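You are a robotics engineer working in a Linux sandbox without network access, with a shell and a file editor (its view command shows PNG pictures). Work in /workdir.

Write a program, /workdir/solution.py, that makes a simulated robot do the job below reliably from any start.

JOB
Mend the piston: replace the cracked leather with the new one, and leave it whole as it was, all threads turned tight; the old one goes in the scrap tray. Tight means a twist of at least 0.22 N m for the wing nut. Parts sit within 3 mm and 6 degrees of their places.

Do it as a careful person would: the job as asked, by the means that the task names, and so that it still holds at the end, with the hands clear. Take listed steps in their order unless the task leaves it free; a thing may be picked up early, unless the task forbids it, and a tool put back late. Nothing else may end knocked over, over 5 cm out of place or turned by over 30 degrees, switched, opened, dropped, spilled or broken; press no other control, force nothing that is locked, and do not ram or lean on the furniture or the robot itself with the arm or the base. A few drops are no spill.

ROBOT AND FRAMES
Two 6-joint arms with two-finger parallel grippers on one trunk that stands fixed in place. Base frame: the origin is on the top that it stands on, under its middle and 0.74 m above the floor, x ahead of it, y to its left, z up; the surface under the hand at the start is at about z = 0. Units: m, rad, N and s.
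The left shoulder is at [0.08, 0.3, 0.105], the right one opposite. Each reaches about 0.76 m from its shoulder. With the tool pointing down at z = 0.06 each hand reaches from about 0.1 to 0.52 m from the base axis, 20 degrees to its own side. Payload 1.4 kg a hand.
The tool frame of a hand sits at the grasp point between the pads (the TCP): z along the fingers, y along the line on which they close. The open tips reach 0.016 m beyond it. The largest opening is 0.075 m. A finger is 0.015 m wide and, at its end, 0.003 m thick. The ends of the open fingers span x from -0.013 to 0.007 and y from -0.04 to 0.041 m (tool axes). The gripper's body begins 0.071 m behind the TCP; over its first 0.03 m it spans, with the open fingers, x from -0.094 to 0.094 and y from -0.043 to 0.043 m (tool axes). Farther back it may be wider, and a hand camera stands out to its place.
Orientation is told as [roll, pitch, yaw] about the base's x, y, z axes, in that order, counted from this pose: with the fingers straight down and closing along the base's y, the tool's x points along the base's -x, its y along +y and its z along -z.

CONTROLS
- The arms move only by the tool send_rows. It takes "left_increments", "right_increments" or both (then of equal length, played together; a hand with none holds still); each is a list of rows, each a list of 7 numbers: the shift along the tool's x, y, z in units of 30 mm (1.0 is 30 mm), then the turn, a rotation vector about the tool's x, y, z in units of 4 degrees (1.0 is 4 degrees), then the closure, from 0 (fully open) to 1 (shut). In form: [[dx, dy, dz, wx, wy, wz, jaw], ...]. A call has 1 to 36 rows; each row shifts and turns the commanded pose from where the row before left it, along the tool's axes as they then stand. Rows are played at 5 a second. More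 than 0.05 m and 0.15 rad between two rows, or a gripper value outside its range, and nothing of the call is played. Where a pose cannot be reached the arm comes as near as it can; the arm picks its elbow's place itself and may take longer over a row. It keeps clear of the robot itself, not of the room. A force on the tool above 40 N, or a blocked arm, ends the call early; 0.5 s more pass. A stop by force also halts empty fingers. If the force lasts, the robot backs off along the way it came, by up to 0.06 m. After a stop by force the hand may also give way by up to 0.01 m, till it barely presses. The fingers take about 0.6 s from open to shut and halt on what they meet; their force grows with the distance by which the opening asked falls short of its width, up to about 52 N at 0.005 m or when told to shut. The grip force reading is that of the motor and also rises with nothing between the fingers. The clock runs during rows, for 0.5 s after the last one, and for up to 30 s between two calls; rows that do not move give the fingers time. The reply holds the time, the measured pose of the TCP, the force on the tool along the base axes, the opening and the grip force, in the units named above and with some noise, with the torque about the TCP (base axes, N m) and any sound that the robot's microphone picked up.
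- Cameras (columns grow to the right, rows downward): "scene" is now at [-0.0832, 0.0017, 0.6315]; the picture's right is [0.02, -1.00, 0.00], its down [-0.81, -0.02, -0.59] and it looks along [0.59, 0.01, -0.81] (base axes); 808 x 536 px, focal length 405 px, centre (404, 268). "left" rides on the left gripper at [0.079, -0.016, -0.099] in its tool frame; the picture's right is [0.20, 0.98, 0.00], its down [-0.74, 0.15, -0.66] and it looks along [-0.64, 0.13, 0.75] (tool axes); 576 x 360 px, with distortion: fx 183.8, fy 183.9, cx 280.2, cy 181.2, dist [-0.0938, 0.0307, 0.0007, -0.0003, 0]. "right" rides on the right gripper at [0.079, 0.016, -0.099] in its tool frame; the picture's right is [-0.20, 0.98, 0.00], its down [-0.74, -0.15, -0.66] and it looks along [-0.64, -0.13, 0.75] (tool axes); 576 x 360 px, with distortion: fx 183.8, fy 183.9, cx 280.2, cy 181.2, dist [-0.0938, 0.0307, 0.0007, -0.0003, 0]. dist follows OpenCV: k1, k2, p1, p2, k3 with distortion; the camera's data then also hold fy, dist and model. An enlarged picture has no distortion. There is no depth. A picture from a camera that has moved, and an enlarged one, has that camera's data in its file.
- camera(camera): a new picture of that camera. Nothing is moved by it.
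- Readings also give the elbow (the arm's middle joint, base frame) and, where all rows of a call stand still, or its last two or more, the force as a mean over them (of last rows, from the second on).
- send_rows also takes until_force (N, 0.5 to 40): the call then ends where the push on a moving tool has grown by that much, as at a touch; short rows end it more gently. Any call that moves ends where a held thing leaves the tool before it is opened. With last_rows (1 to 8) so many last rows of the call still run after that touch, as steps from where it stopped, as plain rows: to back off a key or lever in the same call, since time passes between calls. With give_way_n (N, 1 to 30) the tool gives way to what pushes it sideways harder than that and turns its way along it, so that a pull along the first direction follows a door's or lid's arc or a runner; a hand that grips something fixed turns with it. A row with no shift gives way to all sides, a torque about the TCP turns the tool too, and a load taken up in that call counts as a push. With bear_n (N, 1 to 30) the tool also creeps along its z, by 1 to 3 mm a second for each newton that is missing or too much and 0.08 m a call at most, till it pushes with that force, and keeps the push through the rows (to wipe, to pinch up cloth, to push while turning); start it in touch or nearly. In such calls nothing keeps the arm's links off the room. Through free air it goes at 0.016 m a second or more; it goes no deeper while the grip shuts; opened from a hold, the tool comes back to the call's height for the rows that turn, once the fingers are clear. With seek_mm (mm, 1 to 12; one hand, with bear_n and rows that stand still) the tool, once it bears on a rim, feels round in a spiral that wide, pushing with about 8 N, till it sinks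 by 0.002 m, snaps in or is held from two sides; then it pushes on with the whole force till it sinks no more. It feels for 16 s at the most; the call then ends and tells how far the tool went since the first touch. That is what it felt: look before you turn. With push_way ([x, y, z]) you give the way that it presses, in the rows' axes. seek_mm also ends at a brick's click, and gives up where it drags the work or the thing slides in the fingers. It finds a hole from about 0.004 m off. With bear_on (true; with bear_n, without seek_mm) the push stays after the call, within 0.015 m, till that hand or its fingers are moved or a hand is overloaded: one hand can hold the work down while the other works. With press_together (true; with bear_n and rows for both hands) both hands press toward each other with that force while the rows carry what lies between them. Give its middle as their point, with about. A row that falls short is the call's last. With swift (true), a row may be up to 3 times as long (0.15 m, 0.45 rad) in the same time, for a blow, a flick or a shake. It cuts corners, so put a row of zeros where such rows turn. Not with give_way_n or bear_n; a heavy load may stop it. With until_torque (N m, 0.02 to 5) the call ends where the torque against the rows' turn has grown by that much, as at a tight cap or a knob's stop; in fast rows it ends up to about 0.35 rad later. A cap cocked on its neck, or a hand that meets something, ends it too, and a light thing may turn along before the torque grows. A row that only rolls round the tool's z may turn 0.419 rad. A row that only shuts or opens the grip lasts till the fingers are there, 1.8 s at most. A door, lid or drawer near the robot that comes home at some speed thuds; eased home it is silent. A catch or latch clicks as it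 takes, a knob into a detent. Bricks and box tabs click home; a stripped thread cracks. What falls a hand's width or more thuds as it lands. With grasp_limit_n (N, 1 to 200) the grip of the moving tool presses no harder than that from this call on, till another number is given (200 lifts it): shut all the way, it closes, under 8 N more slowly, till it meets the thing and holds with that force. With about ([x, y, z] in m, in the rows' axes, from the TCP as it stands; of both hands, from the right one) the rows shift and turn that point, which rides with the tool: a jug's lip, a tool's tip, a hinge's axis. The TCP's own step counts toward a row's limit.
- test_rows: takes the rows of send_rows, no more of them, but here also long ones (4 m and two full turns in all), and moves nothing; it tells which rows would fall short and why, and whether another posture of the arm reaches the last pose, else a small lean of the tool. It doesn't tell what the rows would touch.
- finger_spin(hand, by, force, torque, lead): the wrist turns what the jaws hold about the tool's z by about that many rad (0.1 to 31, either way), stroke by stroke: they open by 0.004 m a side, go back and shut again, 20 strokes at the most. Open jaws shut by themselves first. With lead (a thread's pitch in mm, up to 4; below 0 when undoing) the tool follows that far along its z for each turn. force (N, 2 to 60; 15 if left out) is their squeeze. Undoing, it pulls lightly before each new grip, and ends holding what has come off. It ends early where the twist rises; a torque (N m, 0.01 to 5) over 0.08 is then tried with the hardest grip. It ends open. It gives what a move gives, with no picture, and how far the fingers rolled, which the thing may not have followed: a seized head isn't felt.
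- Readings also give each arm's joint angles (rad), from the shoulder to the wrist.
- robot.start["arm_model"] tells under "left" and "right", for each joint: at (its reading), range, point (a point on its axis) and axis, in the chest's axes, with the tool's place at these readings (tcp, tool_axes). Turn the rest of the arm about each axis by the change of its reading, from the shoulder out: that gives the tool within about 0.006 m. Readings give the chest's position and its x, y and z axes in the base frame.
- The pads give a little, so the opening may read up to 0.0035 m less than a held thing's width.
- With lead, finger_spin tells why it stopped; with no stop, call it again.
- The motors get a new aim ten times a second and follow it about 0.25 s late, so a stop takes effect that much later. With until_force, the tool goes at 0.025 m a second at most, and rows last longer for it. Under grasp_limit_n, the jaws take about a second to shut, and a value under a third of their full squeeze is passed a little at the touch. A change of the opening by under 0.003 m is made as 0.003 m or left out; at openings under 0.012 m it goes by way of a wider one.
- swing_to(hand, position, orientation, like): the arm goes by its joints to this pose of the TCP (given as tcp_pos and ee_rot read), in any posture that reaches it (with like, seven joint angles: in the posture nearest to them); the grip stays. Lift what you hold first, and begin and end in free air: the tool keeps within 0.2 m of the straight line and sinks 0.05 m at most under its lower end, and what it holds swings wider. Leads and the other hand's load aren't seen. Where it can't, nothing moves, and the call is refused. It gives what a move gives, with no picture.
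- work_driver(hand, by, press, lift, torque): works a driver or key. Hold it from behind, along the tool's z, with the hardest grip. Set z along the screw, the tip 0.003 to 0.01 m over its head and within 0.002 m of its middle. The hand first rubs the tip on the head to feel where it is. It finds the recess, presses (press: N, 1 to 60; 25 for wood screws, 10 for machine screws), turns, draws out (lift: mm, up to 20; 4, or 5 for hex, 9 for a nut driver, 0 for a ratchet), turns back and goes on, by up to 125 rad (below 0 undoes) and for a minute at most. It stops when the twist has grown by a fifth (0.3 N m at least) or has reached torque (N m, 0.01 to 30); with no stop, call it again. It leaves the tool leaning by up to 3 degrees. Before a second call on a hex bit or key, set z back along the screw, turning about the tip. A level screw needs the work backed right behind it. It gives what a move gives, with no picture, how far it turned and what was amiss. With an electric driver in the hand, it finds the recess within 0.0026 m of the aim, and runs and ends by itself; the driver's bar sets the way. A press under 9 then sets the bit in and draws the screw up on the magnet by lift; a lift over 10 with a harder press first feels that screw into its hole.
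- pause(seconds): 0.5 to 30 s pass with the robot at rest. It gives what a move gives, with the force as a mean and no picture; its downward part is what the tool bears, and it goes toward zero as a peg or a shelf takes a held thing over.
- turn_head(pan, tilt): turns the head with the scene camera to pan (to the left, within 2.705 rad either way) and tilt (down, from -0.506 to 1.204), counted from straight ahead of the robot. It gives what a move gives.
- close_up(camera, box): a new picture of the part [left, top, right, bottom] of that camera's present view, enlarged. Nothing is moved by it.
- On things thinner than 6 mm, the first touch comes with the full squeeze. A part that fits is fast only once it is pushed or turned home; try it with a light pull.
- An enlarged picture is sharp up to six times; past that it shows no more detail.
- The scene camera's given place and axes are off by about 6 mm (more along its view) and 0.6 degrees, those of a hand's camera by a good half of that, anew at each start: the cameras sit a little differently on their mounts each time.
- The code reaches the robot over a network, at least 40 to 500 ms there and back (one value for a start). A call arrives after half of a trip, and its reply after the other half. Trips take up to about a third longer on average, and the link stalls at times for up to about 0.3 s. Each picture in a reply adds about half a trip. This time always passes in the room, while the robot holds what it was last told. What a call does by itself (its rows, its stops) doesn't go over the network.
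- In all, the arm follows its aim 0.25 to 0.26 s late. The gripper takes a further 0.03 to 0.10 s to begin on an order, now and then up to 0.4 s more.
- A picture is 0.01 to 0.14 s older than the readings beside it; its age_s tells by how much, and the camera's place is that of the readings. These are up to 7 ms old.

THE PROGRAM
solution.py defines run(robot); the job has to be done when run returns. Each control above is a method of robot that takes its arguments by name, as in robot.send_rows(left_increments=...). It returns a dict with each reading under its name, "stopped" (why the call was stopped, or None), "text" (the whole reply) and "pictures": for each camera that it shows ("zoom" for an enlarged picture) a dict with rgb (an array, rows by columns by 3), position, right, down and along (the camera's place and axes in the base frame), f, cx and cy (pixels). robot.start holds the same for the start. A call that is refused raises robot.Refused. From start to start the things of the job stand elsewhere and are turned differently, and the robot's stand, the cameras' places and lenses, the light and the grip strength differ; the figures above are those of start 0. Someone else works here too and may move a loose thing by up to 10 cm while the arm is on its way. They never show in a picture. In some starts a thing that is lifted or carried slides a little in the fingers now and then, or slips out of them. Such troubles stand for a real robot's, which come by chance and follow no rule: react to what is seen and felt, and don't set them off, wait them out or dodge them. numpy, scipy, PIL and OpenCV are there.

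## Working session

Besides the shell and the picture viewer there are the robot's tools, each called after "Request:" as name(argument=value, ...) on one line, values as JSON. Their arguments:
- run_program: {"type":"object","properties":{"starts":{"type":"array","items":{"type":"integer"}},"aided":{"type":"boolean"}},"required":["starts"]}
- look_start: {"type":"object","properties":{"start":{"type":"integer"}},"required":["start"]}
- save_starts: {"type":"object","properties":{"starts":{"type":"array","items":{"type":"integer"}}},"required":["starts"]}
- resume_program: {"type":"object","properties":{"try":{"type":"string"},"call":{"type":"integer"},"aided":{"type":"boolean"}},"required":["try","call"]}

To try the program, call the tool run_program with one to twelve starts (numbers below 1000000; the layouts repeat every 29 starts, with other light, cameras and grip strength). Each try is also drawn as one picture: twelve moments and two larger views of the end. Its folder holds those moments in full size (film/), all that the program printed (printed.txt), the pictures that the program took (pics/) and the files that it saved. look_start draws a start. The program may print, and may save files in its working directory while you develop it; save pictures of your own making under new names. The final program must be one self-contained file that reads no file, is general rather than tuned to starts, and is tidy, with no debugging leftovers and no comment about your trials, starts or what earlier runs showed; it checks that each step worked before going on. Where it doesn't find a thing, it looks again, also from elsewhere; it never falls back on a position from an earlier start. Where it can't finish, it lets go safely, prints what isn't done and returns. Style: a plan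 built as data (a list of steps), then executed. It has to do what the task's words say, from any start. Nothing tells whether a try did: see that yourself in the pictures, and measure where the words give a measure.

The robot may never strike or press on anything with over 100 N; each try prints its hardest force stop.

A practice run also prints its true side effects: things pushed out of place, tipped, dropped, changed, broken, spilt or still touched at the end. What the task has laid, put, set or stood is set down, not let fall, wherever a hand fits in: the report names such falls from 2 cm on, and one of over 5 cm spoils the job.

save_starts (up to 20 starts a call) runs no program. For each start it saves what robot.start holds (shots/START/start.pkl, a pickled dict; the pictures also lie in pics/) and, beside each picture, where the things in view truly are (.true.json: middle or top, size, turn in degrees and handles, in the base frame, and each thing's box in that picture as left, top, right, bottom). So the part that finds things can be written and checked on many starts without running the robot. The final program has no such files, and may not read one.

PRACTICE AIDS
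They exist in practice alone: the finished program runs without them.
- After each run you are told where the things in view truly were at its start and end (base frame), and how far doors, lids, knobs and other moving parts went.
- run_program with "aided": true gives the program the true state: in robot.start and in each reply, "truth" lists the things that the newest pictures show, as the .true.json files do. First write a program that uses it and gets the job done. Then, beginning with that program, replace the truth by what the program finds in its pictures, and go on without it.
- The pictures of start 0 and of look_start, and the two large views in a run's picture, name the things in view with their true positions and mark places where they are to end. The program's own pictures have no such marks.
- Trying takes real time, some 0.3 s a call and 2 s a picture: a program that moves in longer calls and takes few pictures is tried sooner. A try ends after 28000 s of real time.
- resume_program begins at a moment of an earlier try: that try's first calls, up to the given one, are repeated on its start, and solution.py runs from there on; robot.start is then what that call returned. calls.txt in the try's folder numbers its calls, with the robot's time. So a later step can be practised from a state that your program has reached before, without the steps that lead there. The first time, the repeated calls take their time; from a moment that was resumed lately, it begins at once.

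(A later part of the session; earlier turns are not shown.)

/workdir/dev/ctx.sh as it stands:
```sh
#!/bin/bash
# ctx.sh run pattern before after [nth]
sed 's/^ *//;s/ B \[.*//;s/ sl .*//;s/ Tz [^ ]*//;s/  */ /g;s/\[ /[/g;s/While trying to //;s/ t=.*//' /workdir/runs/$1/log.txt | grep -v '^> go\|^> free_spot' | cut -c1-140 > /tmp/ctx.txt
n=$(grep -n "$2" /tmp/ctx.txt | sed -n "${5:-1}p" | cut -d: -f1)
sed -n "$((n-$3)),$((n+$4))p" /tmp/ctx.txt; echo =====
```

```bash
cd /workdir/dev && grep -h -B3 'out of reach, appr' ../runs/047_start1{74,98}/log.txt | sed 's/^ *//;s/  */ /g;s/left hand out of reach, approached as far as the arm can//' | cut -c1-170 | head -24; ./ctx.sh 047_start198 'met something' 8 6; for s in 176 177 186 197; do ./ctx.sh 047_start$s 'not where' 2 9 | grep 'see\|find P\|mv l [0-9]* P.* 6[0-9]\]' | head -4; echo; done
```

```text
see 032 rod7 0.76 at [291.3 153.9 155.5] d [-1. -8.1 0.2] ax [0.4 0.7]
see 032 nut 0.78 at [291.3 154.2 152.1] d [ 0.3 0. -2.3] ax [ 0.4 -0.2]
< comes_free None
TEXT : row 1 (row 1: joint 4 at its end (1 is at the shoulder); short by 0.0 m and 0.052 rad)
> grasp_nut 1.92 -1.222 0.1486 t=267/578
TEXT : row 3 (row 3: joint 4 at its end (1 is at the shoulder); short by 0.003 m and 0.07 rad)
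--
see 038 rod7 0.77 at [291.8 154.1 155.6] d [-1.5 -9.1 0.7] ax [0.3 0.8]
see 038 nut 0.80 at [291.6 154.2 153.7] d [-0. 0.1 -1. ] ax [ 1.5 -0.6]
< comes_free None
TEXT : row 1 (row 1: joint 4 at its end (1 is at the shoulder); short by 0.0 m and 0.07 rad)
> grasp_nut 1.92 -1.222 0.1494 t=316/640
TEXT : row 1 (row 1: joint 4 at its end (1 is at the shoulder); short by 0.003 m and 0.052 rad)
--
see 031 rod7 0.75 at [292.4 157. 155.2] d [-0.3 -4.5 -1.7] ax [0. 0.7]
see 031 nut 0.84 at [292. 157.7 151.4] d [ 0.3 0.5 -2.8] ax [ 0.4 -1.6]
< comes_free None
TEXT : row 1 (row 1: joint 4 at its end (1 is at the shoulder); short by 0.0 m and 0.07 rad)
> grasp_nut 1.92 -1.222 0.1488 t=286/598
TEXT : row 1 (row 1: joint 4 at its end (1 is at the shoulder); short by 0.005 m and 0.035 rad)
--
see 037 rod7 0.75 at [291.7 157.4 154.6] d [-1.8 -5.4 -2.4] ax [-0.1 0.7]
see 037 nut 0.75 at [291.6 157.7 152.2] d [ 0.2 0.1 -1.4] ax [ 1.4 -0.7]
< comes_free None
mv l 5 P[216 418 33] err [-1.2 0.4 2.6] 0.7 F [-0.2 0.1 1.3] gap 72.0
see 095 seat 0.93 at [215.9 421.2 1. ] d [0.1 -1.5 -0.1] ax [-0.1 -0. ]
mv l 1 P[218 418 33] err [-0.3 -1. -0.8] 0.1 F [-1. 0.3 -0.9] gap 72.0
see 096 seat 0.94 at [216.3 421.4 1.6] d [0.3 -0.3 0.6] ax [-0.1 0. ]
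shut gap 46.7 50.3
mv l 7 P[219 418 68] err [0.6 -0.2 4.9] 0.7 F [0.3 -0.4 -2.6] gap 46.7
see 097 seat 0.87 at [219.1 421.8 41.4] d [0.7 -1.9 0. ] ax [0. 0.1]
> align -0.5385
!!! fit the valve seat: the hand met something.
> recover
> fit valve seat
> align -0.8003
mv l 5 P[291 161 215] err [5.7 -10.8 -1.3] 1.0 F [1.1 -1.1 -0.4] gap 46.7
see 098 seat 0.92 at [294.6 150.7 181.4] d [-3.6 0.8 -1. ] ax [0.3 0.4]
see 098 rod2 0.81 at [289.8 163. 152.2] d [0. 3.1 -1.4] ax [-0.5 -0.1]
=====
mv l 19 P[378 356 64] err [0.1 -0.3 -0.2] 0.7 F [0.3 -0.7 0.8] gap 68.0
see 104 disc 0.15 at [357.4 349.4 -20.9] d [-23.5 -0.8 -22.9] ax [0.9 2.2]
see 106 disc 0.71 at [325.3 385.7 -0.6] d [-2.3 -2. 3.6] ax [0.6 1.9]
see 107 disc 0.42 at [323.4 384.5 2.9] d [1.1 -14.2 10.7] ax [0.3 -7. ]

see 102 disc 0.10 at [438.7 28. 30.2] d [33. -17.1 22. ] ax [-1.2 1.5]
see 104 disc 0.88 at [468.6 -37.7 12.8] d [-1.1 0.8 1.6] ax [0.4 -0.3]
see 105 disc 0.49 at [468.2 -37.2 22.9] d [0.1 6.1 7.3] ax [6.6 -2.3]
see 106 disc 0.48 at [463.2 -33.2 20.6] d [-1.1 3.9 -4.7] ax [7. 1.6]

mv l 7 P[300 385 60] err [-1. 0.7 -0.1] 0.2 F [0. 0.6 0.4] gap 72.5
see 091 seat 0.36 at [324.2 378.3 9.4] d [-0.7 -14.8 0.2] ax [1.4 1. ]
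see 093 seat 0.93 at [330.5 373.3 5.4] d [0.1 -0.4 0.8] ax [-0.6 0.3]
see 094 seat 0.28 at [341. 380.8 24.4] d [-0.2 -0.9 -1.1] ax [-2. -0.4]

mv l 27 P[160 498 65] err [-2.6 -1.1 -3.2] 1.2 F [0.6 1.2 1.5] gap 67.7
see 104 disc 0.15 at [162. 543.3 18. ] d [39.6 -16.6 15.5] ax [-1.6 4.8]
see 106 disc 0.90 at [208. 572.5 3.6] d [-3.3 -3.2 4.1] ax [1.3 0.5]
see 107 disc 0.68 at [299.5 495.8 -54.5] d [-76.8 -77.7 0.1] ax [-0.5 0.6]
```

```bash
cd /workdir/dev; ls; cat b.sh; wc -l c[1-9]_*.py; cat c1_base.py
```

```text
arm0.py
ax.py
b.sh
bak
c1_base.py
c2_vision.py
c3_parts.py
c4_arm.py
c5_bench.py
c6_job.py
cov.py
ctx.sh
dbg.py
dbg2.py
e.py
e1.py
e10.py
e11.py
e12.py
e13.py
e14.py
e15.py
e2.py
e3.py
e4.py
e5.py
e6.py
e7.py
e8.py
e9.py
ecommon.py
ed.py
en.py
fake.py
g1.py
g10.py
g2.py
g3.py
g4.py
g5.py
g6.py
g7.py
g8.py
g9.py
kin.py
last.sh
lg.sh
mont.py
off.py
old_c3.txt
old_c4.txt
ov.py
resume.py
sl.py
t_held.py
t_ref.py
t_scan.py
t_tray.py
tq.py
tr.py
tr2.py
vis0.py
x1.py
x2.py
xs.py
#!/bin/bash
cd /workdir/dev; cat c[1-9]_*.py "$@" > ../solution.py; python3 -m py_compile ../solution.py
  101 c1_base.py
  284 c2_vision.py
  128 c3_parts.py
  250 c4_arm.py
  209 c5_bench.py
  604 c6_job.py
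 1576 total
"""Mend the piston: strip its rod, swap the cracked leather for the new one, build it up again."""
from contextlib import suppress
from dataclasses import dataclass, replace
from functools import lru_cache
from itertools import product

import cv2
import numpy as np
from scipy.spatial.distance import cdist
from scipy.spatial.transform import Rotation

MM = 1e-3
DEG = np.pi / 180
X, Y, Z = np.eye(3)
TOOL_DOWN = np.diag([-1.0, 1.0, -1.0])


class Trouble(Exception):
    """A step did not work out."""


class Stopped(Trouble):
    """A move ended early."""


class Missing(Trouble):
    """A search of the whole table found nothing."""


class Wedged(Trouble):
    """A part lies where the fingers cannot get at it."""


# ---------------------------------------------------------------- geometry

def norm(v):
    return float(np.linalg.norm(v))


def unit(v):
    return v / np.maximum(np.linalg.norm(v, axis=-1, keepdims=True), 1e-12)


def rotation(vector):
    return Rotation.from_rotvec(vector).as_matrix()


def rotvec(matrix):
    return Rotation.from_matrix(matrix).as_rotvec()


def angle(a, b):
    return float(np.arctan2(norm(np.cross(a, b)), a @ b))


def swing(a, b):
    """The shortest rotation that takes direction a to direction b."""
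    return rotation(unit(np.cross(a, b)) * angle(a, b))


def wrap(value, period=2 * np.pi):
    return (value + period / 2) % period - period / 2


class Pose:
    """A rigid frame with origin p and axes R."""

    def __init__(self, p=(0, 0, 0), R=np.eye(3)):
        self.p, self.R = np.array(p, float), np.array(R, float)

    def __matmul__(self, other):
        return Pose(self(other.p), self.R @ other.R)

    def __call__(self, points):
        return np.asarray(points) @ self.R.T + self.p

    @property
    def axis(self):
        return self.R[:, 2]

    def inverse(self):
        return Pose(-self.R.T @ self.p, self.R.T)

    def shifted(self, by):
        return Pose(self.p + by, self.R)

    def raised(self, height):
        return self.shifted(self.axis * height)

    def turned(self, matrix, about):
        return Pose(about + matrix @ (self.p - about), matrix @ self.R)

    def toward(self, other, share):
        return Pose(self.p + (other.p - self.p) * share,
                    self.R @ rotation(rotvec(self.R.T @ other.R) * share))


def spun(degrees):
    return Pose(R=rotation(Z * degrees * DEG))
```

```bash
cd /workdir/dev; cat c4_arm.py
```

```text
# ---------------------------------------------------------------- moving

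def hand_axes(heading, tilt=0.0, up=Z):
    """Tool axes with the fingers down, leaning toward the heading, and the camera behind them."""
    return swing(Z, up) @ rotation(Z * heading) @ rotation(-Y * tilt) @ TOOL_DOWN


def gripping(pose, grip, heading):
    """The tool's pose for this grip on a part at this pose; its upper end counts as its top."""
    R = hand_axes(heading, grip.tilt, pose.axis)
    return Pose(pose([0, 0, grip.tips]) - R @ (TIP + Y * grip.aside), R)


class Arm:
    """One arm with its gripper and hand camera. All poses are in the frame of its own readings."""
    JOINTS = [0, 1, 3, 4, 5, 6]
    FRICTION = np.array([6, 10, 11, 8, 6, 4]) * 1e-3    # how far each joint trails its command, rad
    STIFFNESS = np.array([80, 80, 80, 10, 10, 10])      # N m per rad
    OPEN = 0.075
    FINGER = np.array([(1, 2, 9, 6), (-3, 7, -8, 11), (-6, 16, -30, 19), (-8, 28, -58, 29)]) * MM
    BODY = np.array([(x, y, -78, 10) for x in np.linspace(-88, 88, 14) for y in np.linspace(-37, 37, 6)]
                    + [(x, y, -94, 18) for x in np.linspace(-78, 78, 6) for y in (-27, 27)] + [(0, 0, -130, 40), (0, 0, -170, 40)]) * MM
    LEAN = 36       # degrees that the hand can tilt at the table, with its body clear of it

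    def __init__(self, robot, side, hints):
        self.robot, self.side, self.hints = robot, side, hints
        start = robot.start
        model, chest = start["arm_model"][side], np.array(start["chest position"])
        self.rest, self.range = np.array(model["at"])[self.JOINTS], np.array(model["range"])[self.JOINTS]
        self.pivots, self.axes = np.array(model["point"])[self.JOINTS] + chest, unit(np.array(model["axis"])[self.JOINTS])
        self.rest_pose = Pose(model["tcp"] + chest, Rotation.from_matrix(np.array(model["tool_axes"]).T).as_matrix())
        self.base = self.pivots[0] * [1, 1, 0]
        self.outward = np.sign(self.base[1])
        self.other = None
        self.barred = []                # poses that could not be reached
        self.part = self.held = None    # what it holds, and that part's pose in the tool's frame
        self.square = False             # that part was seen to sit in the fingers as its own grip has it
        self.read(start)
        self.command, self.adrift, self.aside = self.pose, False, False
        self.bias, self.friction, self.way = np.zeros(6), self.FRICTION, np.zeros(6)
        self.closure, self.opening = 0.0, self.OPEN
        self.camera = Camera(robot, side)
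        self.mount = self.pose.inverse() @ self.camera.whole.camera
        self.mount_error = np.zeros(3)

    def read(self, reply):
        side = self.side
        self.pose = Pose(reply[f"{side}_tcp_pos"], Rotation.from_euler("xyz", reply[f"{side}_ee_rot"]).as_matrix() @ TOOL_DOWN)
        self.joints = self.solve(self.pose, np.array(reply[f"{side}_joint angles"])[self.JOINTS])
        self.torque = np.array(reply[f"{side}_wrist_torque"])
        self.gap = reply[f"{side}_finger_gap"]

    def zoom(self, points, margin):
        self.camera.whole.camera = self.pose @ self.mount.shifted(self.mount_error)
        self.camera.shift = self.pose.R @ self.mount_error
        return self.camera.zoom(points, margin)

    def bearing(self, point):
        return float(np.arctan2(*(point - self.base)[1::-1]))

    def forward(self, joints):
        """The tool's pose at these joint angles, its Jacobian, and the joints' places."""
        frame, pivots, axes = Pose(), [], []
        turns = Rotation.from_rotvec(self.axes * (joints - self.rest)[:, None]).as_matrix()
        for pivot, axis, turn in zip(self.pivots, self.axes, turns):
            pivots.append(frame(pivot))
            axes.append(frame.R @ axis)
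            frame = frame @ Pose(pivot - turn @ pivot, turn)
        pose = frame @ self.rest_pose
        return pose, np.c_[np.cross(axes, pose.p - np.array(pivots)), axes].T, pivots

    def solve(self, pose, joints=None):
        """The joint angles for a pose, near the given ones; NaN where there are none."""
        if joints is None:
            joints = self.rest + np.eye(6)[0] * self.axes[0, 2] * self.bearing(pose([0, 0, -0.1]))
        for _ in range(25):
            now, jacobian, _ = self.forward(joints)
            error = np.r_[pose.p - now.p, rotvec(pose.R @ now.R.T)]
            if norm(error) < 1e-5:
                return joints
            step = np.linalg.solve(jacobian.T @ jacobian + 1e-6 * np.eye(6), jacobian.T @ error)
            joints = joints + step / max(1, abs(step).max() / 0.4)
        return joints * np.nan

    def sag(self, joints):
        """The lead that the joints need to bear what the hand holds."""
        if not self.part:
            return np.zeros(6)
        pose, jacobian, _ = self.forward(joints)
        return jacobian.T @ np.r_[Z, np.cross(pose.R @ TIP, Z)] * self.part.weight / self.STIFFNESS

    def slack(self, joints):
        """How far the joint that is nearest to its end stays from it."""
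        if np.isnan(joints).any():
            return -1.0
        joints = joints + self.sag(joints)
        return float(np.minimum(joints - self.range[:, 0], self.range[:, 1] - joints).min())

    def within_reach(self, pose):
        """The pose, leant outward about the fingertips as far as the wrist needs it."""
        axis = unit(np.cross(pose.p - self.base, Z))
        for lean in np.r_[0:10, 10:50:4] * DEG:
            leant = pose.turned(rotation(axis * lean), pose(TIP / 2))
            if self.slack(self.solve(leant)) > 0.03:
                return leant
        raise Trouble("a pose is out of reach")

    def placing(self, frame, heading):
        """The tool's pose that stands the held part on the frame, with that end up which faces the hand."""
        held = self.held if self.held.axis[2] < 0 else self.part.flipped(self.held)
        R = hand_axes(heading, 0, frame.axis)
        R = swing(R @ held.axis, frame.axis) @ R
        return Pose(frame.p - R @ held.p, R)

    def resting(self, spot):
        """Tool poses that rest the held part on the spot, as nearly upright as the hand can get it."""
        axis = self.held.axis * (-np.sign(self.held.axis[2]) if self.part is OLD else 1)
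        tilt = max(np.arange(-self.LEAN, self.LEAN + 1) * DEG, key=lambda tilt: (hand_axes(0, tilt) @ axis)[2])
        R = hand_axes(0, tilt)
        stands = angle(R @ axis, Z) < 12 * DEG
        R = swing(R @ axis, Z) @ R if stands else R
        turns = (0, 15, -15, 45, -45) if stands and tilt > -5 * DEG else (90, -90, 75, -75)
        axes = [Pose(R=rotation(Z * (self.bearing(spot) + turn * DEG)) @ R) for turn in turns]
        return [pose.shifted(spot - self.part.base(pose @ self.held)) for pose in axes]

    def bulk(self, joints, gap):
        """Balls that cover the hand with what it holds, the forearm, and the upper arm."""
        pose, _, pivots = self.forward(joints)
        finger = self.FINGER + [0, gap / 2, 0, 0]
        hand = np.vstack([finger, finger * [1, -1, 1, 1], self.BODY, [*self.mount.p, 0.024]]
                         + ([self.part.bulk_at(self.held)[::3]] if self.part else []))
        return (np.c_[pose(hand[:, :3]), hand[:, 3]], balls([*np.linspace(pivots[2], pivots[3], 6), pivots[4]], 0.04),
                balls(np.linspace(pivots[1], pivots[2], 10), 0.048))

    def room(self, joints, gap, obstacles, floor=0.0):
        """How far the arm stays from the obstacles, from itself and from the table."""
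        hand, forearm, upper_arm = self.bulk(joints, gap)
        own = np.vstack([hand, forearm])
        return min(clearance(own, obstacles), clearance(hand, upper_arm), float((own[:, 2] - own[:, 3]).min()) - floor)

    def play(self, commands, **options):
        """Play commanded poses as rows."""
        poses = [self.command]
        for command in commands:
            start = poses[-1]
            n = int(max(norm(command.p - start.p) / 0.048, norm(rotvec(start.R.T @ command.R)) / 0.148)) + 1
            poses += [start.toward(command, k / n) for k in range(1, n + 1)]
        for first in range(0, len(poses) - 1, 36):
            batch = poses[first:first + 37]
            steps = [a.inverse() @ b for a, b in zip(batch, batch[1:])]
            rows = [[float(v) for v in (*step.p / 0.03, *rotvec(step.R) / (4 * DEG), self.closure)] for step in steps]
            reply = self.robot.send_rows(**{f"{self.side}_increments": rows}, **options)
            self.read(reply)
            self.other.read(reply)
            self.command, short = batch[-1], "out of reach" in reply["text"] and np.abs(rows)[:, :6].max() > 1e-6
            trouble = reply["stopped"] or short and "the arm fell short"
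            if short or trouble and "force" in trouble:
                self.barred.append(batch[-1])
            for arm in (self, self.other):
                if trouble:
                    arm.command, arm.adrift = arm.pose, True
            if self.part and self.gap < min(0.4 * self.part.grip.width, 0.006):
                trouble = f"the {self.part.name} slipped from the fingers"
                self.hints[self.part], self.part = self.pose.p, None
            if trouble:
                raise Stopped(trouble)

    def resync(self):
        """After a stop, give the command a known pose again. The hand has to be in free air."""
        if self.adrift:
            pose, like = self.pose, np.zeros(7)
            like[self.JOINTS] = self.joints
            with suppress(self.robot.Refused):
                self.read(self.robot.swing_to(hand=self.side, position=pose.p.tolist(), like=like.tolist(),
                                              orientation=Rotation.from_matrix(pose.R @ TOOL_DOWN).as_euler("xyz").tolist()))
                self.command, self.adrift = pose, False

    def follow(self, path, free=False):
        """Go through the joint angles, leading each joint by its friction and its load.

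        If the hand is free, touching nothing, the error that is left corrects these leads."""
        commands, last = [], self.joints
        for joints in path:
            moving = abs(joints - last) > 7e-4
            self.way, last = np.where(moving, np.sign(joints - last), self.way), np.where(moving, joints, last)
            aim = joints + self.sag(joints) + self.bias + self.friction * self.way
            commands.append(self.forward(np.clip(aim, self.range[:, 0] + 0.002, self.range[:, 1] - 0.002))[0])
        self.play(commands + commands[-1:])
        if free:
            goal = self.forward(path[-1])[0]
            if norm(goal(TIP) - self.pose(TIP)) > 0.016:
                self.barred.append(goal)
                raise Stopped("the hand met something")
            error = np.nan_to_num(path[-1] - self.joints)
            self.bias = np.clip(self.bias + 0.6 * np.clip(error, -0.025, 0.025), -0.045, 0.045)
            self.friction = np.clip(self.friction + 0.25 * np.clip(error, -0.005, 0.005) * self.way, 0.4 * self.FRICTION, 1.8 * self.FRICTION)

    def line(self, goals, joints, step=0.02):
        """Joint angles along straight lines through the goals."""
        path, start = [], self.forward(joints)[0]
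        for goal in goals:
            n = int(max(norm(goal.p - start.p) / step, norm(rotvec(start.R.T @ goal.R)) / 0.14)) + 1
            for k in range(1, n + 1):
                joints = self.solve(start.toward(goal, k / n), joints)
                if self.slack(joints) < -0.1:
                    raise Trouble("a pose is out of reach")
                path.append(joints)
            start = goal
        return path

    def move(self, *goals, step=0.005, free=False):
        self.follow(self.line(goals, self.joints, step), free)

    def relax(self):
        """Stop pressing on whatever the hand touches."""
        self.way = np.zeros(6)
        self.move(self.pose)

    def sweep(self, joints, goal):
        """Joint angles that change evenly, from the given ones to those of a pose."""
        last = self.solve(goal)
        if self.slack(last) < 0:
            raise Trouble("a pose is out of reach")
        n = int(max(norm(goal.p - self.forward(joints)[0].p) / 0.02, abs(last - joints).max() / 0.1)) + 1
        return list(np.linspace(joints, last, n + 1)[1:])

    def route(self, goal, height, out, straight):
        """Joint angles that rise to the height and move out, straight or turning the hand, swing over and sink to the goal."""
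        def over(pose):
            shift = Z * max(height - pose.p[2], 0) + rotation(Z * self.bearing(pose.p)) @ X * out
            return self.within_reach(pose.shifted(shift)) if shift.any() else pose

        first, last = over(self.pose if straight else Pose(self.pose.p, goal.R)), over(goal)
        path = self.line([first], self.joints) if straight else self.sweep(self.joints, first)
        path += self.sweep(path[-1], last)
        return path + self.line([goal], path[-1])

    def open(self, opening=None):
        """Open the fingers; by default as far as they were before they shut."""
        self.opening = opening or self.opening
        self.closure, self.part = 1 - self.opening / self.OPEN, None
        self.play([self.command] * 2)

    def shut(self, grip):
        self.closure = 1.0
        self.play([self.command] * 2, grasp_limit_n=grip.force)
        if abs(self.gap - grip.width) > grip.give:
            raise Trouble("the fingers did not close on the part")
```

```bash
cd /workdir/dev; sed -n 1,330p c6_job.py
```

```text
# ---------------------------------------------------------------- the job

class Job(Bench):
    """The steps. Each sets out from what is known at the time, so it can be tried again after a mishap."""
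    STROKE = np.array([-70, 110]) * DEG     # the rolls of the hand between which the nut is undone; mirrored to do it up
    TIGHT = 0.38                            # N m on the nut, beyond what the running wrist shows

    def __init__(self, robot):
        super().__init__(robot)
        self.main = self.helper = None
        self.joined = True      # the cracked leather still clings to the seat
        self.sightings = []     # where the rod appears at various rolls of the hand

    # ---- getting ready

    def survey(self):
        for pose in scan(self.head.whole, LEAFLET.shape, LEAFLET.stances, (0.45, 0), (0.15, 0.42), 0.06)[:1]:
            self.places[LEAFLET] = grounded(self.head.whole, pose, Pose(R=pose.R))
        rod = Pose(self.find(self.piston).p)
        _, plate = locate(self.head.zoom(rod(VISE.points), 0.03), VISE.shape, [rod @ stance for stance in VISE.stances], 0.004, 0, 0.001)
        self.rod = Pose(rod.p, swing(plate.axis, Z) @ plate.R)
        self.main, self.helper = sorted(self.arms, key=lambda arm: apart(arm.base, self.rod.p))
        for arm in self.arms:
            self.retire(arm)
            self.calibrate(arm)
        self.place_of(TRAY)
        self.place_of(NEW)

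    def calibrate(self, arm):
        """Find where the hand camera really sits, from its view of the open fingers."""
        share, pose = locate(arm.zoom(arm.pose(FINGERS.points), 0.012), FINGERS.shape, [arm.pose], 0.012, 0.012, tilt=0.001)
        if share > FINGERS.sure:
            arm.mount_error = arm.mount_error + arm.pose.R.T @ (arm.pose(TIP) - pose(TIP))

    # ---- parts and the table

    def locate_held(self, arm, view, part, guess):
        """Fit a held part to the picture; it may have swung about the line between the fingertips."""
        fit = locate(view, part.shape, [guess], 0.008, 0.008)
        if fit[0] < 0.7:
            swung = [guess.turned(rotation(arm.pose.R[:, 1] * turn * DEG), arm.pose(TIP)) for turn in range(-66, 67, 12)]
            other = locate(view, part.shape, swung, 0.008, 0.008)
            if other[0] > fit[0] + 0.08:
                return other
        return fit

    def see_held(self, arm, view=None):
        """Measure how the part sits in the fingers; a leather that is gripped across is out of shape there."""
        arm.square = False
        if arm.part is OLD or arm.part is NEW and arm.gap > 0.008:
            return
        guess = arm.pose @ arm.held
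        view = view or arm.zoom(guess(arm.part.points), 0.012)
        share, pose = self.locate_held(arm, view, arm.part, guess)
        if arm.part is PAIR:
            bare = self.locate_held(arm, view, SEAT, guess.raised(SEAT.seat - PAIR.seat))
            if bare[0] > max(share + 0.2, SURE):
                (share, pose), arm.part = bare, SEAT
                self.note_parted()
        if share < arm.part.sure:
            raise Trouble(f"the {arm.part.name} is not seen in the hand")
        grip = arm.part.grip
        arm.held = arm.pose.inverse() @ pose.shifted((view.camera.p - pose.p) * grip.shrink)
        arm.square = angle(hand_axes(0, grip.tilt) @ arm.held.axis, Z) < 15 * DEG and arm.gap < grip.width + 0.008

    def note_parted(self):
        self.joined = False
        self.hints[OLD] = self.hints[SEAT] = self.hints[PAIR]

    def seize(self, arm, part, pose, grip):
        arm.shut(grip)
        held = arm.pose.inverse() @ pose
        if part.shape.round:
            held.R = swing(np.sign(held.axis[2]) * Z, held.axis) @ (np.eye(3) if held.axis[2] > 0 else TOOL_DOWN)
        arm.part, arm.held, arm.square = part, held, False
        self.places.pop(part, None)
        self.hints[part] = pose.p

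    def pick_up(self, arm, part, kind, least=Bench.SCANT):
        """Take a part off the table; tells whether the arm has a way to."""
        pose, heading = self.place_of(part), None
        spins = [spun(turn) for turn in range(-24, 25, 12)] if part is NUT else [Pose()]
        for hover, reach in ((0.04, 0.03), (0.008, 0.012)):
            way, _ = self.best_grip(arm, part, pose, kind, heading, least)
            if way is None:
                return False
            grip, heading = way
            if arm.opening != grip.opening or arm.gap < grip.opening - 0.004:
                arm.open(grip.opening)
            goal = gripping(part.handle(pose), grip, heading)
            self.travel(arm, goal.shifted(Z * (pose(part.points)[:, 2].max() + hover - goal(TIP)[2])))
            pose = self.confirm(arm, part, reach, part.stances if reach > 0.02 else spins)
        for _ in range(3):
            arm.move(gripping(part.handle(pose), grip, heading), free=True)
            pose = self.confirm(arm, part, 0.006)
            if norm(gripping(part.handle(pose), grip, heading)(TIP) - arm.pose(TIP)) < 0.002:
                break
        self.seize(arm, part, pose, grip)
        arm.move(arm.pose.shifted(Z * 0.035))
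        self.see_held(arm)
        return True

    def set_down(self, arm, goal, opening=None):
        """Lower the held part till it rests on something, let go and see where it is."""
        part, heights = arm.part, []
        for height in np.arange(0.018, -0.035, -0.003):
            arm.move(goal.shifted(Z * height))
            heights.append(arm.pose.p[2])
            if len(heights) > 2 and heights[-3] - heights[-1] < 0.0025:
                break
        arm.relax()
        pose = self.places[part] = arm.pose @ arm.held
        arm.open(opening)
        arm.move(arm.pose.shifted(Z * (np.ptp(pose(part.points)[:, 2]) + 0.025)), step=0.01)
        with suppress(Trouble):
            self.confirm(arm, part, 0.015)
        self.place_of(part)

    def park(self, arm, taker):
        goal = self.free_spot(arm, taker)
        spot = arm.part.base(goal @ arm.held)
        self.travel(arm, goal.shifted(Z * 0.035))
        with suppress(Trouble):
            self.see_held(arm)
        self.set_down(arm, min(arm.resting(spot), key=lambda pose: norm(pose.R - goal.R)))

    def rescue(self, part, taker):
        """Move a part that lies badly to a free spot, and turn it upright as far as one move can."""
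        stands = upright(self.places[part])
        grips = [part.grip if stands else part.fallen_grip]
        if part is NUT or abs(self.places[part].axis[2]) < 0.8:
            grips += [replace(grips[0], width=0.03, give=0.026, opening=0.072, turn=turn * DEG) for turn in (90, 30, -30, 60, -60)]
        tilts = (20, 0, Arm.LEAN, -20, -Arm.LEAN) if stands else (Arm.LEAN, 20, 0, -20, -Arm.LEAN)
        for grip, least, tilt, arm in product(grips, (self.SCANT, -0.002), tilts, (taker, taker.other)):
            if self.pick_up(arm, part, replace(grip, tilt=tilt * DEG), least):
                return self.park(arm, taker)
        raise Wedged(f"the {part.name} is out of reach")

    def fetch(self, arm, part):
        """Get a part squarely into this hand, from wherever it is."""
        for _ in range(8):
            if arm.part is part and (part is OLD or arm.square) or part is PAIR and not self.joined:
                return
            if arm.other.part is part:
                self.park(arm.other, arm)
            elif arm.part:
                self.park(arm, self.main)
            elif self.on_rod(part):
                self.lift_off(part)
            else:
                stands = upright(self.place_of(part))
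                if not ((stands or part is OLD) and self.pick_up(arm, part, part.grip if stands else part.fallen_grip)):
                    self.rescue(part, arm)
        raise Trouble(f"the {part.name} cannot be got into the hand")

    # ---- parts and the rod

    def see_rod(self, reach=0.006, tilt=2 * DEG, view=None):
        view = view or self.main.zoom(self.rod(self.piston.points), reach)
        share, rod = locate(view, self.piston.shape, [self.rod], reach, reach, tilt)
        if share < self.piston.sure:
            raise Trouble("the piston is not where it was expected")
        self.rod = rod

    def see_both(self, tilt=0.3 * DEG, reach=0.006):
        """Measure the held part and the rod in one picture; gives the part's foot in the rod's frame."""
        arm = self.main
        view = arm.zoom(np.vstack([self.rod(self.piston.points), (arm.pose @ arm.held)(arm.part.points)]), 0.006)
        self.see_held(arm, view)
        if not arm.square:
            raise Trouble(f"the {arm.part.name} has tipped in the fingers")
        view.covers = [(arm.part.shape, arm.pose @ arm.held)]
        self.see_rod(reach, tilt, view)
        return self.foot()

    def foot(self):
        return self.rod.inverse()(self.main.pose(self.main.held.p))

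    def see_on_rod(self, part, heights, stances=(Pose(),)):
        """Measure the rod, and a part on it at one of the heights, in one picture; gives the part's pose."""
        def guesses():
            return [self.rod.raised(height) @ stance for height in heights for stance in stances]

        below = piston_with(*[other for other in self.stack if other is not part])
        view = self.main.zoom(np.vstack([self.rod(below.points)] + [guess(part.points) for guess in guesses()]), 0.01)
        self.see_rod(0.012, 1 * DEG, view)
        share, pose = locate(view, part.shape, guesses(), 0.004, 0.003 * part.shape.round, 3 * DEG)
        if share < SURE:
            self.stack, self.hints[part] = [other for other in self.stack if other is not part], self.rod.p
            raise Trouble(f"the {part.name} is not seen on the rod")
        view.covers = [(part.shape, pose)]
        share, rod = refine([view], below.shape, self.rod, 0.5 * DEG)
        if share > below.sure:
            self.rod = rod
        return pose

    def height_of(self, pose):
        return float(self.rod.inverse()(pose.p)[2])

    def over_rod(self, heading=None):
        """Bring the empty hand over the rod and measure it."""
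        arm = self.main
        heading = arm.bearing(self.rod.p) if heading is None else heading
        top = ROD_TOP + (0.045 if NUT in self.stack else 0.025)
        self.travel(arm, arm.within_reach(gripping(self.rod.raised(top), COLLAR.grip, heading)))
        self.see_rod(0.03 if not self.sightings else 0.012, 5 * DEG)

    def on_rod(self, part):
        """Whether the part is on the rod; one that was lost near it is looked for there."""
        if part not in self.stack and part not in self.places and apart(self.hints[part], self.rod.p) < 0.06 and not self.main.part:
            with suppress(Trouble):
                self.over_rod()
                self.see_on_rod(part, THREAD if part is NUT else [part.seat], part.stances)
                self.stack.append(part)
        return part in self.stack

    def heading_at_rod(self, part, poses):
        """A heading for sliding the part along the rod."""
        arm = self.main
        heading, _ = self.choose(arm, headings(arm.bearing(self.rod.p), 75), lambda heading: [
            poses(self.rod.raised(height), heading) for height in (part.seat, ROD_TOP + 0.005)], part.grip.opening, self.obstacles(self.piston))
        if heading is None:
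            raise Trouble("the rod is out of reach")
        return heading

    def lift_off(self, part):
        """Take the uppermost part off the rod."""
        arm, grip = self.main, part.grip
        if part is NUT:
            return self.unscrew()
        heading = self.heading_at_rod(part, lambda pose, heading: gripping(pose, grip, heading))
        arm.open(grip.opening)
        self.over_rod(heading)
        clear = gripping(self.rod.raised(ROD_TOP + 0.005), grip, heading)
        for lift in (0.006, 0, 0):
            arm.move(gripping(self.rod.raised(part.seat + lift), grip, heading), step=0.01, free=True)
            self.see_rod()
            if norm(gripping(self.rod.raised(part.seat), grip, heading)(TIP) - arm.pose(TIP)) < 0.0015:
                break
        self.seize(arm, part, self.rod.raised(part.seat), grip)
        self.stack.remove(part)
        arm.move(clear, arm.within_reach(clear.shifted(self.rod.axis * 0.02)))
        self.see_held(arm)

    def align(self, heading):
        """Bring the held part over the rod, and measure both."""
        arm = self.main
        self.hints[arm.part] = self.rod.p
        self.travel(arm, arm.within_reach(arm.placing(self.rod.raised(ROD_TOP + 0.03), heading)))
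        self.see_both(3 * DEG, 0.012)

    def touch_down(self, heading, beyond, depth, radius):
        """Aim the held part's hole at the rod's tip, or that far beyond it, and lower it by the depth.

        If it stays on the tip, it feels round in a spiral. Gives whether it sank."""
        arm, offset = self.main, rotation(Z * heading) @ X * beyond

        def over(height):
            return arm.placing(self.rod.raised(ROD_TOP + height).shifted(offset), heading)

        for _ in range(5):
            arm.move(over(0.01), over(0.004), step=0.003, free=True)    # from above, so that the joints lag as they will
            if norm((self.see_both() - offset @ self.rod.R)[:2]) < 0.0009:
                break
        goal = over(-depth)
        arm.move(goal, step=0.002)
        if self.foot()[2] > ROD_TOP - 0.004:
            spiral = [rotation(self.rod.axis * k * 36 * DEG) @ self.rod.R[:, 0] * radius * min(1, k / 14) for k in range(1, 21)]
            arm.move(*[goal.shifted(across) for across in spiral], goal)
        return self.foot()[2] < ROD_TOP - 0.004

    def enter(self, heading):
        """Get the rod's tip into the held part's hole; gives the height of the part's foot."""
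        arm = self.main
        for beyond in np.array([0, 1.5, -1.5, 3, -3]) * MM:
            if self.touch_down(heading, beyond, 0.007, 0.002) and self.see_both()[2] < ROD_TOP:
                arm.move(arm.placing(self.rod.raised(ROD_TOP - 0.016), heading), step=0.002)
                foot = self.see_both(0.5 * DEG)
                if foot[2] < ROD_TOP - 0.011 and norm(foot[:2]) < 0.005:
                    return foot[2]
            arm.move(arm.pose.shifted(self.rod.axis * (ROD_TOP + 0.01 - self.foot()[2])))
        raise Trouble(f"the {arm.part.name} did not go onto the rod")

    def fit(self, part):
        """Put a part on the rod and slide it down to its place."""
        arm = self.main
        if self.on_rod(part):
            return
        self.fetch(arm, part)
        heading = self.heading_at_rod(part, arm.placing)
        self.align(heading)
        height = self.enter(heading)
        for stage in np.linspace(height, part.seat - 0.003, int((height - part.seat) / 0.03) + 2)[1:]:
            arm.move(arm.placing(self.rod.raised(stage), heading))
            height = self.see_both(1 * DEG)[2]
            if height > max(stage, part.seat) + 0.006:
                raise Trouble(f"the {part.name} is stuck on the rod")
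        arm.relax()
        arm.open()
        self.back_off(arm)
        self.stack.append(part)
        self.over_rod(heading)
        if abs(self.height_of(self.see_on_rod(part, [part.seat])) - part.seat) > 0.004:
            raise Trouble(f"the {part.name} does not sit at its place")

    # ---- the wing nut

    def wrench(self, roll, foot):
        """The pose of the upright hand around the nut, at a roll from the arm's own direction."""
        rolls = np.array([seen for seen, _ in self.sightings])
        tips = np.array([rod([0, 0, ROD_TOP]) for _, rod in self.sightings])
        terms = np.c_[rolls * 0 + 1, np.cos(rolls), np.sin(rolls)]
        tip = [1, np.cos(roll), np.sin(roll)] @ np.linalg.solve(terms.T @ terms + np.diag([0, 0.01, 0.01]), terms.T @ tips)
        axis = self.sightings[0][1].axis
        return self.main.within_reach(Pose(tip + axis * (foot + 0.012 - ROD_TOP), hand_axes(self.main.bearing(tips[0]) + roll, 0, axis)))

    def roll(self, start, end, foot, lead=0.0):
        rolls = np.linspace(start, end, int(abs(end - start) / 0.135) + 2)[1:]
        self.main.move(*[self.wrench(roll, foot + lead * (roll - start) / (2 * np.pi)) for roll in rolls], step=0.01, free=not lead)

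    def surround_nut(self, foot, stroke):
        """Lower the open hand around the nut, and learn where the rod appears as it rolls to the stroke's start.

        Gives the height of the nut's foot."""
        arm = self.main
        arm.open(arm.OPEN)
        self.over_rod()
        self.sightings, roll = [(0.0, self.rod)], 0.0
        arm.move(self.wrench(roll, foot), free=True)
        for goal in (0.0, *stroke[::-1]):
```

```bash
cd /workdir/dev; sed -n 331,604p c6_job.py
```

```text
            self.roll(roll, goal, foot)
            foot = self.height_of(self.see_on_rod(NUT, THREAD, NUT.stances))
            self.sightings, roll = (self.sightings if goal else []) + [(goal, self.rod)], goal
        return foot

    def grasp_nut(self, here, start, foot):
        """Roll the open hand to the start of a stroke and grip the nut along its wings; gives roll and foot."""
        arm = self.main
        self.roll(here, start, foot)
        nut = self.see_on_rod(NUT, [foot], NUT.stances)
        self.sightings.append((start, self.rod))
        middle = np.sign(start) * (self.STROKE[1] - np.pi / 2)
        roll = middle + wrap(np.arctan2(nut.R[1, 0], nut.R[0, 0]) - arm.bearing(self.rod.p) - middle, np.pi)
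        foot = self.height_of(nut)
        self.roll(start, roll, foot)
        arm.shut(NUT.grip)
        return roll, foot

    def comes_free(self):
        """Pull lightly on the gripped nut; gives its pose if it comes."""
        arm = self.main
        with suppress(Stopped):
            arm.move(arm.within_reach(arm.pose.shifted(self.rod.axis * 0.012)), step=0.003)
        along = Pose(R=self.rod.R.T @ arm.pose.R @ TOOL_DOWN)
        along.R = swing(along.axis, Z) @ along.R
        nut = self.see_on_rod(NUT, ROD_TOP + np.array([-1, 5, 11]) * MM, [along @ spun(turn) for turn in range(-24, 25, 12)])
        return nut if self.height_of(nut) > ROD_TOP + 0.0015 else None

    def unscrew(self):
        arm, (start, end) = self.main, self.STROKE
        foot = self.surround_nut(NUT.seat, self.STROKE)
        for stroke in range(24):
            roll, foot = self.grasp_nut(end if stroke else start, start, foot)
            self.roll(roll, end, foot, PITCH)
            nut = self.comes_free() if foot > ROD_TOP - 0.0035 else None
            if nut:
                self.stack.remove(NUT)
                arm.part, arm.held, self.hints[NUT] = NUT, arm.pose.inverse() @ nut, nut.p
                return self.back_off(arm)
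            arm.open()
        raise Trouble("the wing nut does not come off")

    def start_nut(self):
        """Set the nut on the rod's tip and turn it till the thread holds it."""
        arm = self.main
        if self.on_rod(NUT):
            return
        self.fetch(arm, NUT)
        turns = arm.bearing(self.rod.p) + np.linspace(45, -45, 13) * DEG
        self.align(turns[0])
        self.touch_down(turns[0], 0, 0.004, 0.0035)
        for third in np.split(turns[1:], 3):
            self.see_both()
            arm.move(*[arm.placing(self.rod.raised(ROD_TOP - 0.003), heading) for heading in third])
        if self.comes_free():
            raise Trouble("the wing nut did not take the thread")
        arm.open(arm.OPEN)
        self.stack.append(NUT)
        self.back_off(arm)

    def tighten(self):
        """Run the nut down stroke by stroke, feeling the twist, till it is tight."""
        arm, (start, end) = self.main, -self.STROKE
        self.start_nut()
        here, foot = start, self.surround_nut(ROD_TOP - 0.001, -self.STROKE)
        running, snug = [0.07], 0
        for stroke in range(22):
            if stroke == 4 and foot > ROD_TOP - 0.0022:
                self.unscrew()
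                raise Trouble("the wing nut does not run down the thread")
            here, foot = self.grasp_nut(here, start, foot)
            twist = 0.0
            while here > end + 1e-6 and twist < self.TIGHT:
                step = (2 if snug else 6 if foot < NUT.seat + 0.0025 else 60) * DEG
                goal = max(here - step, end)
                self.roll(here, goal, foot, PITCH)
                here, foot = goal, foot + PITCH * (goal - here) / (2 * np.pi)
                twist = arm.torque @ self.rod.axis - np.median(running)
                snug = 8 if twist > 0.11 else max(snug - 1, 0)
                if step > 10 * DEG:
                    running.append(arm.torque @ self.rod.axis)
            arm.open()
            if twist >= self.TIGHT:
                self.back_off(arm)
                self.over_rod()
                if abs(self.height_of(self.see_on_rod(NUT, [foot], NUT.stances)) - NUT.seat) > 0.004:
                    raise Trouble("the wing nut is tight before it is down")
                return
        raise Trouble("the wing nut does not get tight")

    # ---- the cracked leather

    def meeting(self, take):
        """Where the seat is held out, lying level, for the other hand at this heading; and the holder's heading."""
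        holder, helper = self.main, self.helper

        def holding(heading):
            return [holder.placing(frame, heading)]

        def taking(heading):
            return [gripping(OLD.flipped(frame).raised(back), PULL, heading) for back in (0, 0.07)]

        best = self.SCANT, None
        for place in sorted((spot + Z * z for spot in grid((0.28, 0), (0.08, 0.12), 0.04) for z in (0.14, 0.18, 0.22, 0.26)),
                            key=lambda place: place[2] + apart(place, np.array([0.28, 0, 0]))):
            frame = Pose(place, swing(Z, Y * holder.outward))
            hold, room = self.choose(holder, np.array([0, 45, 90]) * DEG * holder.outward, holding, holder.gap, floor=0.01)
            if room > best[0]:
                room = min(room, self.choose(helper, [take], taking, helper.OPEN, floor=0.01)[1])
                if room > best[0]:
                    best = room, (frame, hold, take)
            if best[0] == self.AMPLE:
                break
        return best[1]

    def draw_off(self, facing):
        """Tug at the gripped leather till it gives way and squashes, then draw it off in a lighter grip."""
        helper = self.helper
        for back in np.arange(0.002, 0.025, 0.002):
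            if helper.gap < PULL.width:
                break
            with suppress(Stopped):
                helper.move(facing(back))
        with suppress(Trouble):
            helper.shut(SQUASH)
        for _ in range(2):
            with suppress(Stopped):
                helper.move(facing(0.035), step=0.002)

    def strip(self):
        """Lift the seat off with the cracked leather, and pull that off it with the other hand.

        Where there is room, that hand has one finger under the leather."""
        holder, helper = self.main, self.helper
        try:
            self.fetch(holder, PAIR)
        except Missing:
            self.note_parted()
        if not self.joined:
            return
        meeting = self.meeting(0.0) or self.meeting(45 * DEG * helper.outward)
        if not meeting:
            raise Trouble("no room for both hands to meet")
        frame, hold, take = meeting
        self.travel(holder, holder.placing(frame, hold))
        self.see_held(holder)
        pose = holder.pose @ holder.held

        def facing(back):
            return gripping(OLD.flipped(pose).raised(back), PULL, take)

        helper.open(PULL.opening)
        self.go(helper, facing(0.07))
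        try:
            pose = self.see(helper, PAIR, pose, 0.035)
            for force in (PULL.force, 45, 45):
                for back in (0.025, 0):
                    helper.move(facing(back), free=True)
                    with suppress(Trouble):
                        pose = self.see(helper, PAIR, pose, 0.009)
                helper.move(facing(0), free=True)
                self.seize(helper, OLD, pose, replace(PULL, force=force))
                self.draw_off(facing)
                self.see_held(holder)
                if not self.joined:
                    self.hints[OLD] = pose.p
                    return
                helper.open()
            raise Trouble("the cracked leather does not come off the seat")
        finally:
            helper.move(facing(0.07), step=0.01)

    def scrap(self):
        """Lay the cracked leather in the tray."""
        def in_tray():
            return (abs(self.place_of(TRAY).inverse()(self.place_of(OLD).p)[:2]) < TRAY_PLAY).all()

        arm = min(self.arms, key=lambda each: apart(each.base, self.place_of(TRAY).p))
        try:
            self.fetch(arm, OLD)
        except Wedged:
            if in_tray():
                return
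            raise
        opening = min(arm.opening, 0.064)
        for hover, reach in ((0.09, 0.035), (0.045, 0.012)):
            tray = self.places[TRAY]
            across = np.arctan2(tray.R[1, 1], tray.R[0, 1])
            heading, _ = self.choose(arm, sorted(headings(arm.bearing(tray.p), 90), key=lambda way: abs(np.sin(way - across))),
                                     lambda heading: [arm.placing(Pose(tray.p + Z * lift), heading) for lift in (TRAY_FLOOR, hover)], opening,
                                     self.obstacles(TRAY))
            if heading is None:
                raise Trouble("the scrap tray is out of reach")
            self.travel(arm, arm.placing(Pose(tray.p + Z * hover), heading))
            tray = self.confirm(arm, TRAY, reach, [spun(turn) for turn in (-8, 0, 8)])
        self.set_down(arm, arm.placing(Pose(tray.p + Z * TRAY_FLOOR), heading), opening)
        with suppress(Trouble):
            self.confirm(arm, TRAY, 0.02)
        if not in_tray():
            raise Trouble("the cracked leather is not in the tray")

    # ---- the rest

    def set_aside(self, part):
        if self.on_rod(part):
            self.lift_off(part)
        if self.main.part:
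            self.park(self.main, self.main)
        self.place_of(part)

    def back_off(self, arm):
        """Rise straight out of whatever the hand is in."""
        tip = arm.pose(TIP)
        at_rod = self.rod is not None and apart(tip, self.rod([0, 0, tip[2]])) < 0.045
        rise = (ROD_TOP + 0.028 + (arm.part.grip.tips if arm.part else 0) if at_rod else 0.05) - tip[2]
        if rise > 0.003:
            arm.move(arm.within_reach(arm.pose.shifted((self.rod.axis if at_rod else Z) * rise)), step=0.008)

    def recover(self):
        """After a mishap, note what has left the hands and bring them into free air."""
        for arm in self.arms:
            if arm.part:
                with suppress(Stopped):
                    arm.play([arm.command] * 3)
            if not arm.part and arm.gap < arm.opening - 0.004:
                arm.open()
            self.back_off(arm)

    def withdraw(self):
        """Set down what the hands still hold, and take them aside."""
        for arm in self.arms:
            if arm.part:
                self.park(arm, arm)
            self.retire(arm)


PLAN = [
    ("find the things", Job.survey),
    ("unscrew the wing nut and set it aside", Job.set_aside, NUT),
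    ("set the collar aside", Job.set_aside, COLLAR),
    ("set the valve weight aside", Job.set_aside, WEIGHT),
    ("set the valve disc aside", Job.set_aside, DISC),
    ("pull the cracked leather off the valve seat", Job.strip),
    ("set the valve seat aside", Job.set_aside, SEAT),
    ("put the cracked leather in the scrap tray", Job.scrap),
    ("fit the new leather", Job.fit, NEW),
    ("fit the valve seat", Job.fit, SEAT),
    ("fit the valve disc", Job.fit, DISC),
    ("fit the valve weight", Job.fit, WEIGHT),
    ("fit the collar", Job.fit, COLLAR),
    ("start the wing nut on its thread", Job.start_nut),
    ("turn the wing nut tight", Job.tighten),
    ("take the hands clear", Job.withdraw),
]
ATTEMPTS = 8


def run(robot):
    job = Job(robot)
    for index, (words, action, *arguments) in enumerate(PLAN):
        for _ in range(ATTEMPTS):
            try:
                action(job, *arguments)
                break
            except (Trouble, robot.Refused) as trouble:
                print(f"While trying to {words}: {trouble}.")
                with suppress(Trouble, robot.Refused):
                    job.recover()
        else:
            with suppress(Trouble, robot.Refused):
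                job.withdraw()
            print("Not done: " + "; ".join(step[0] for step in PLAN[index:]) + ".")
            return
    print("The piston is mended.")
```

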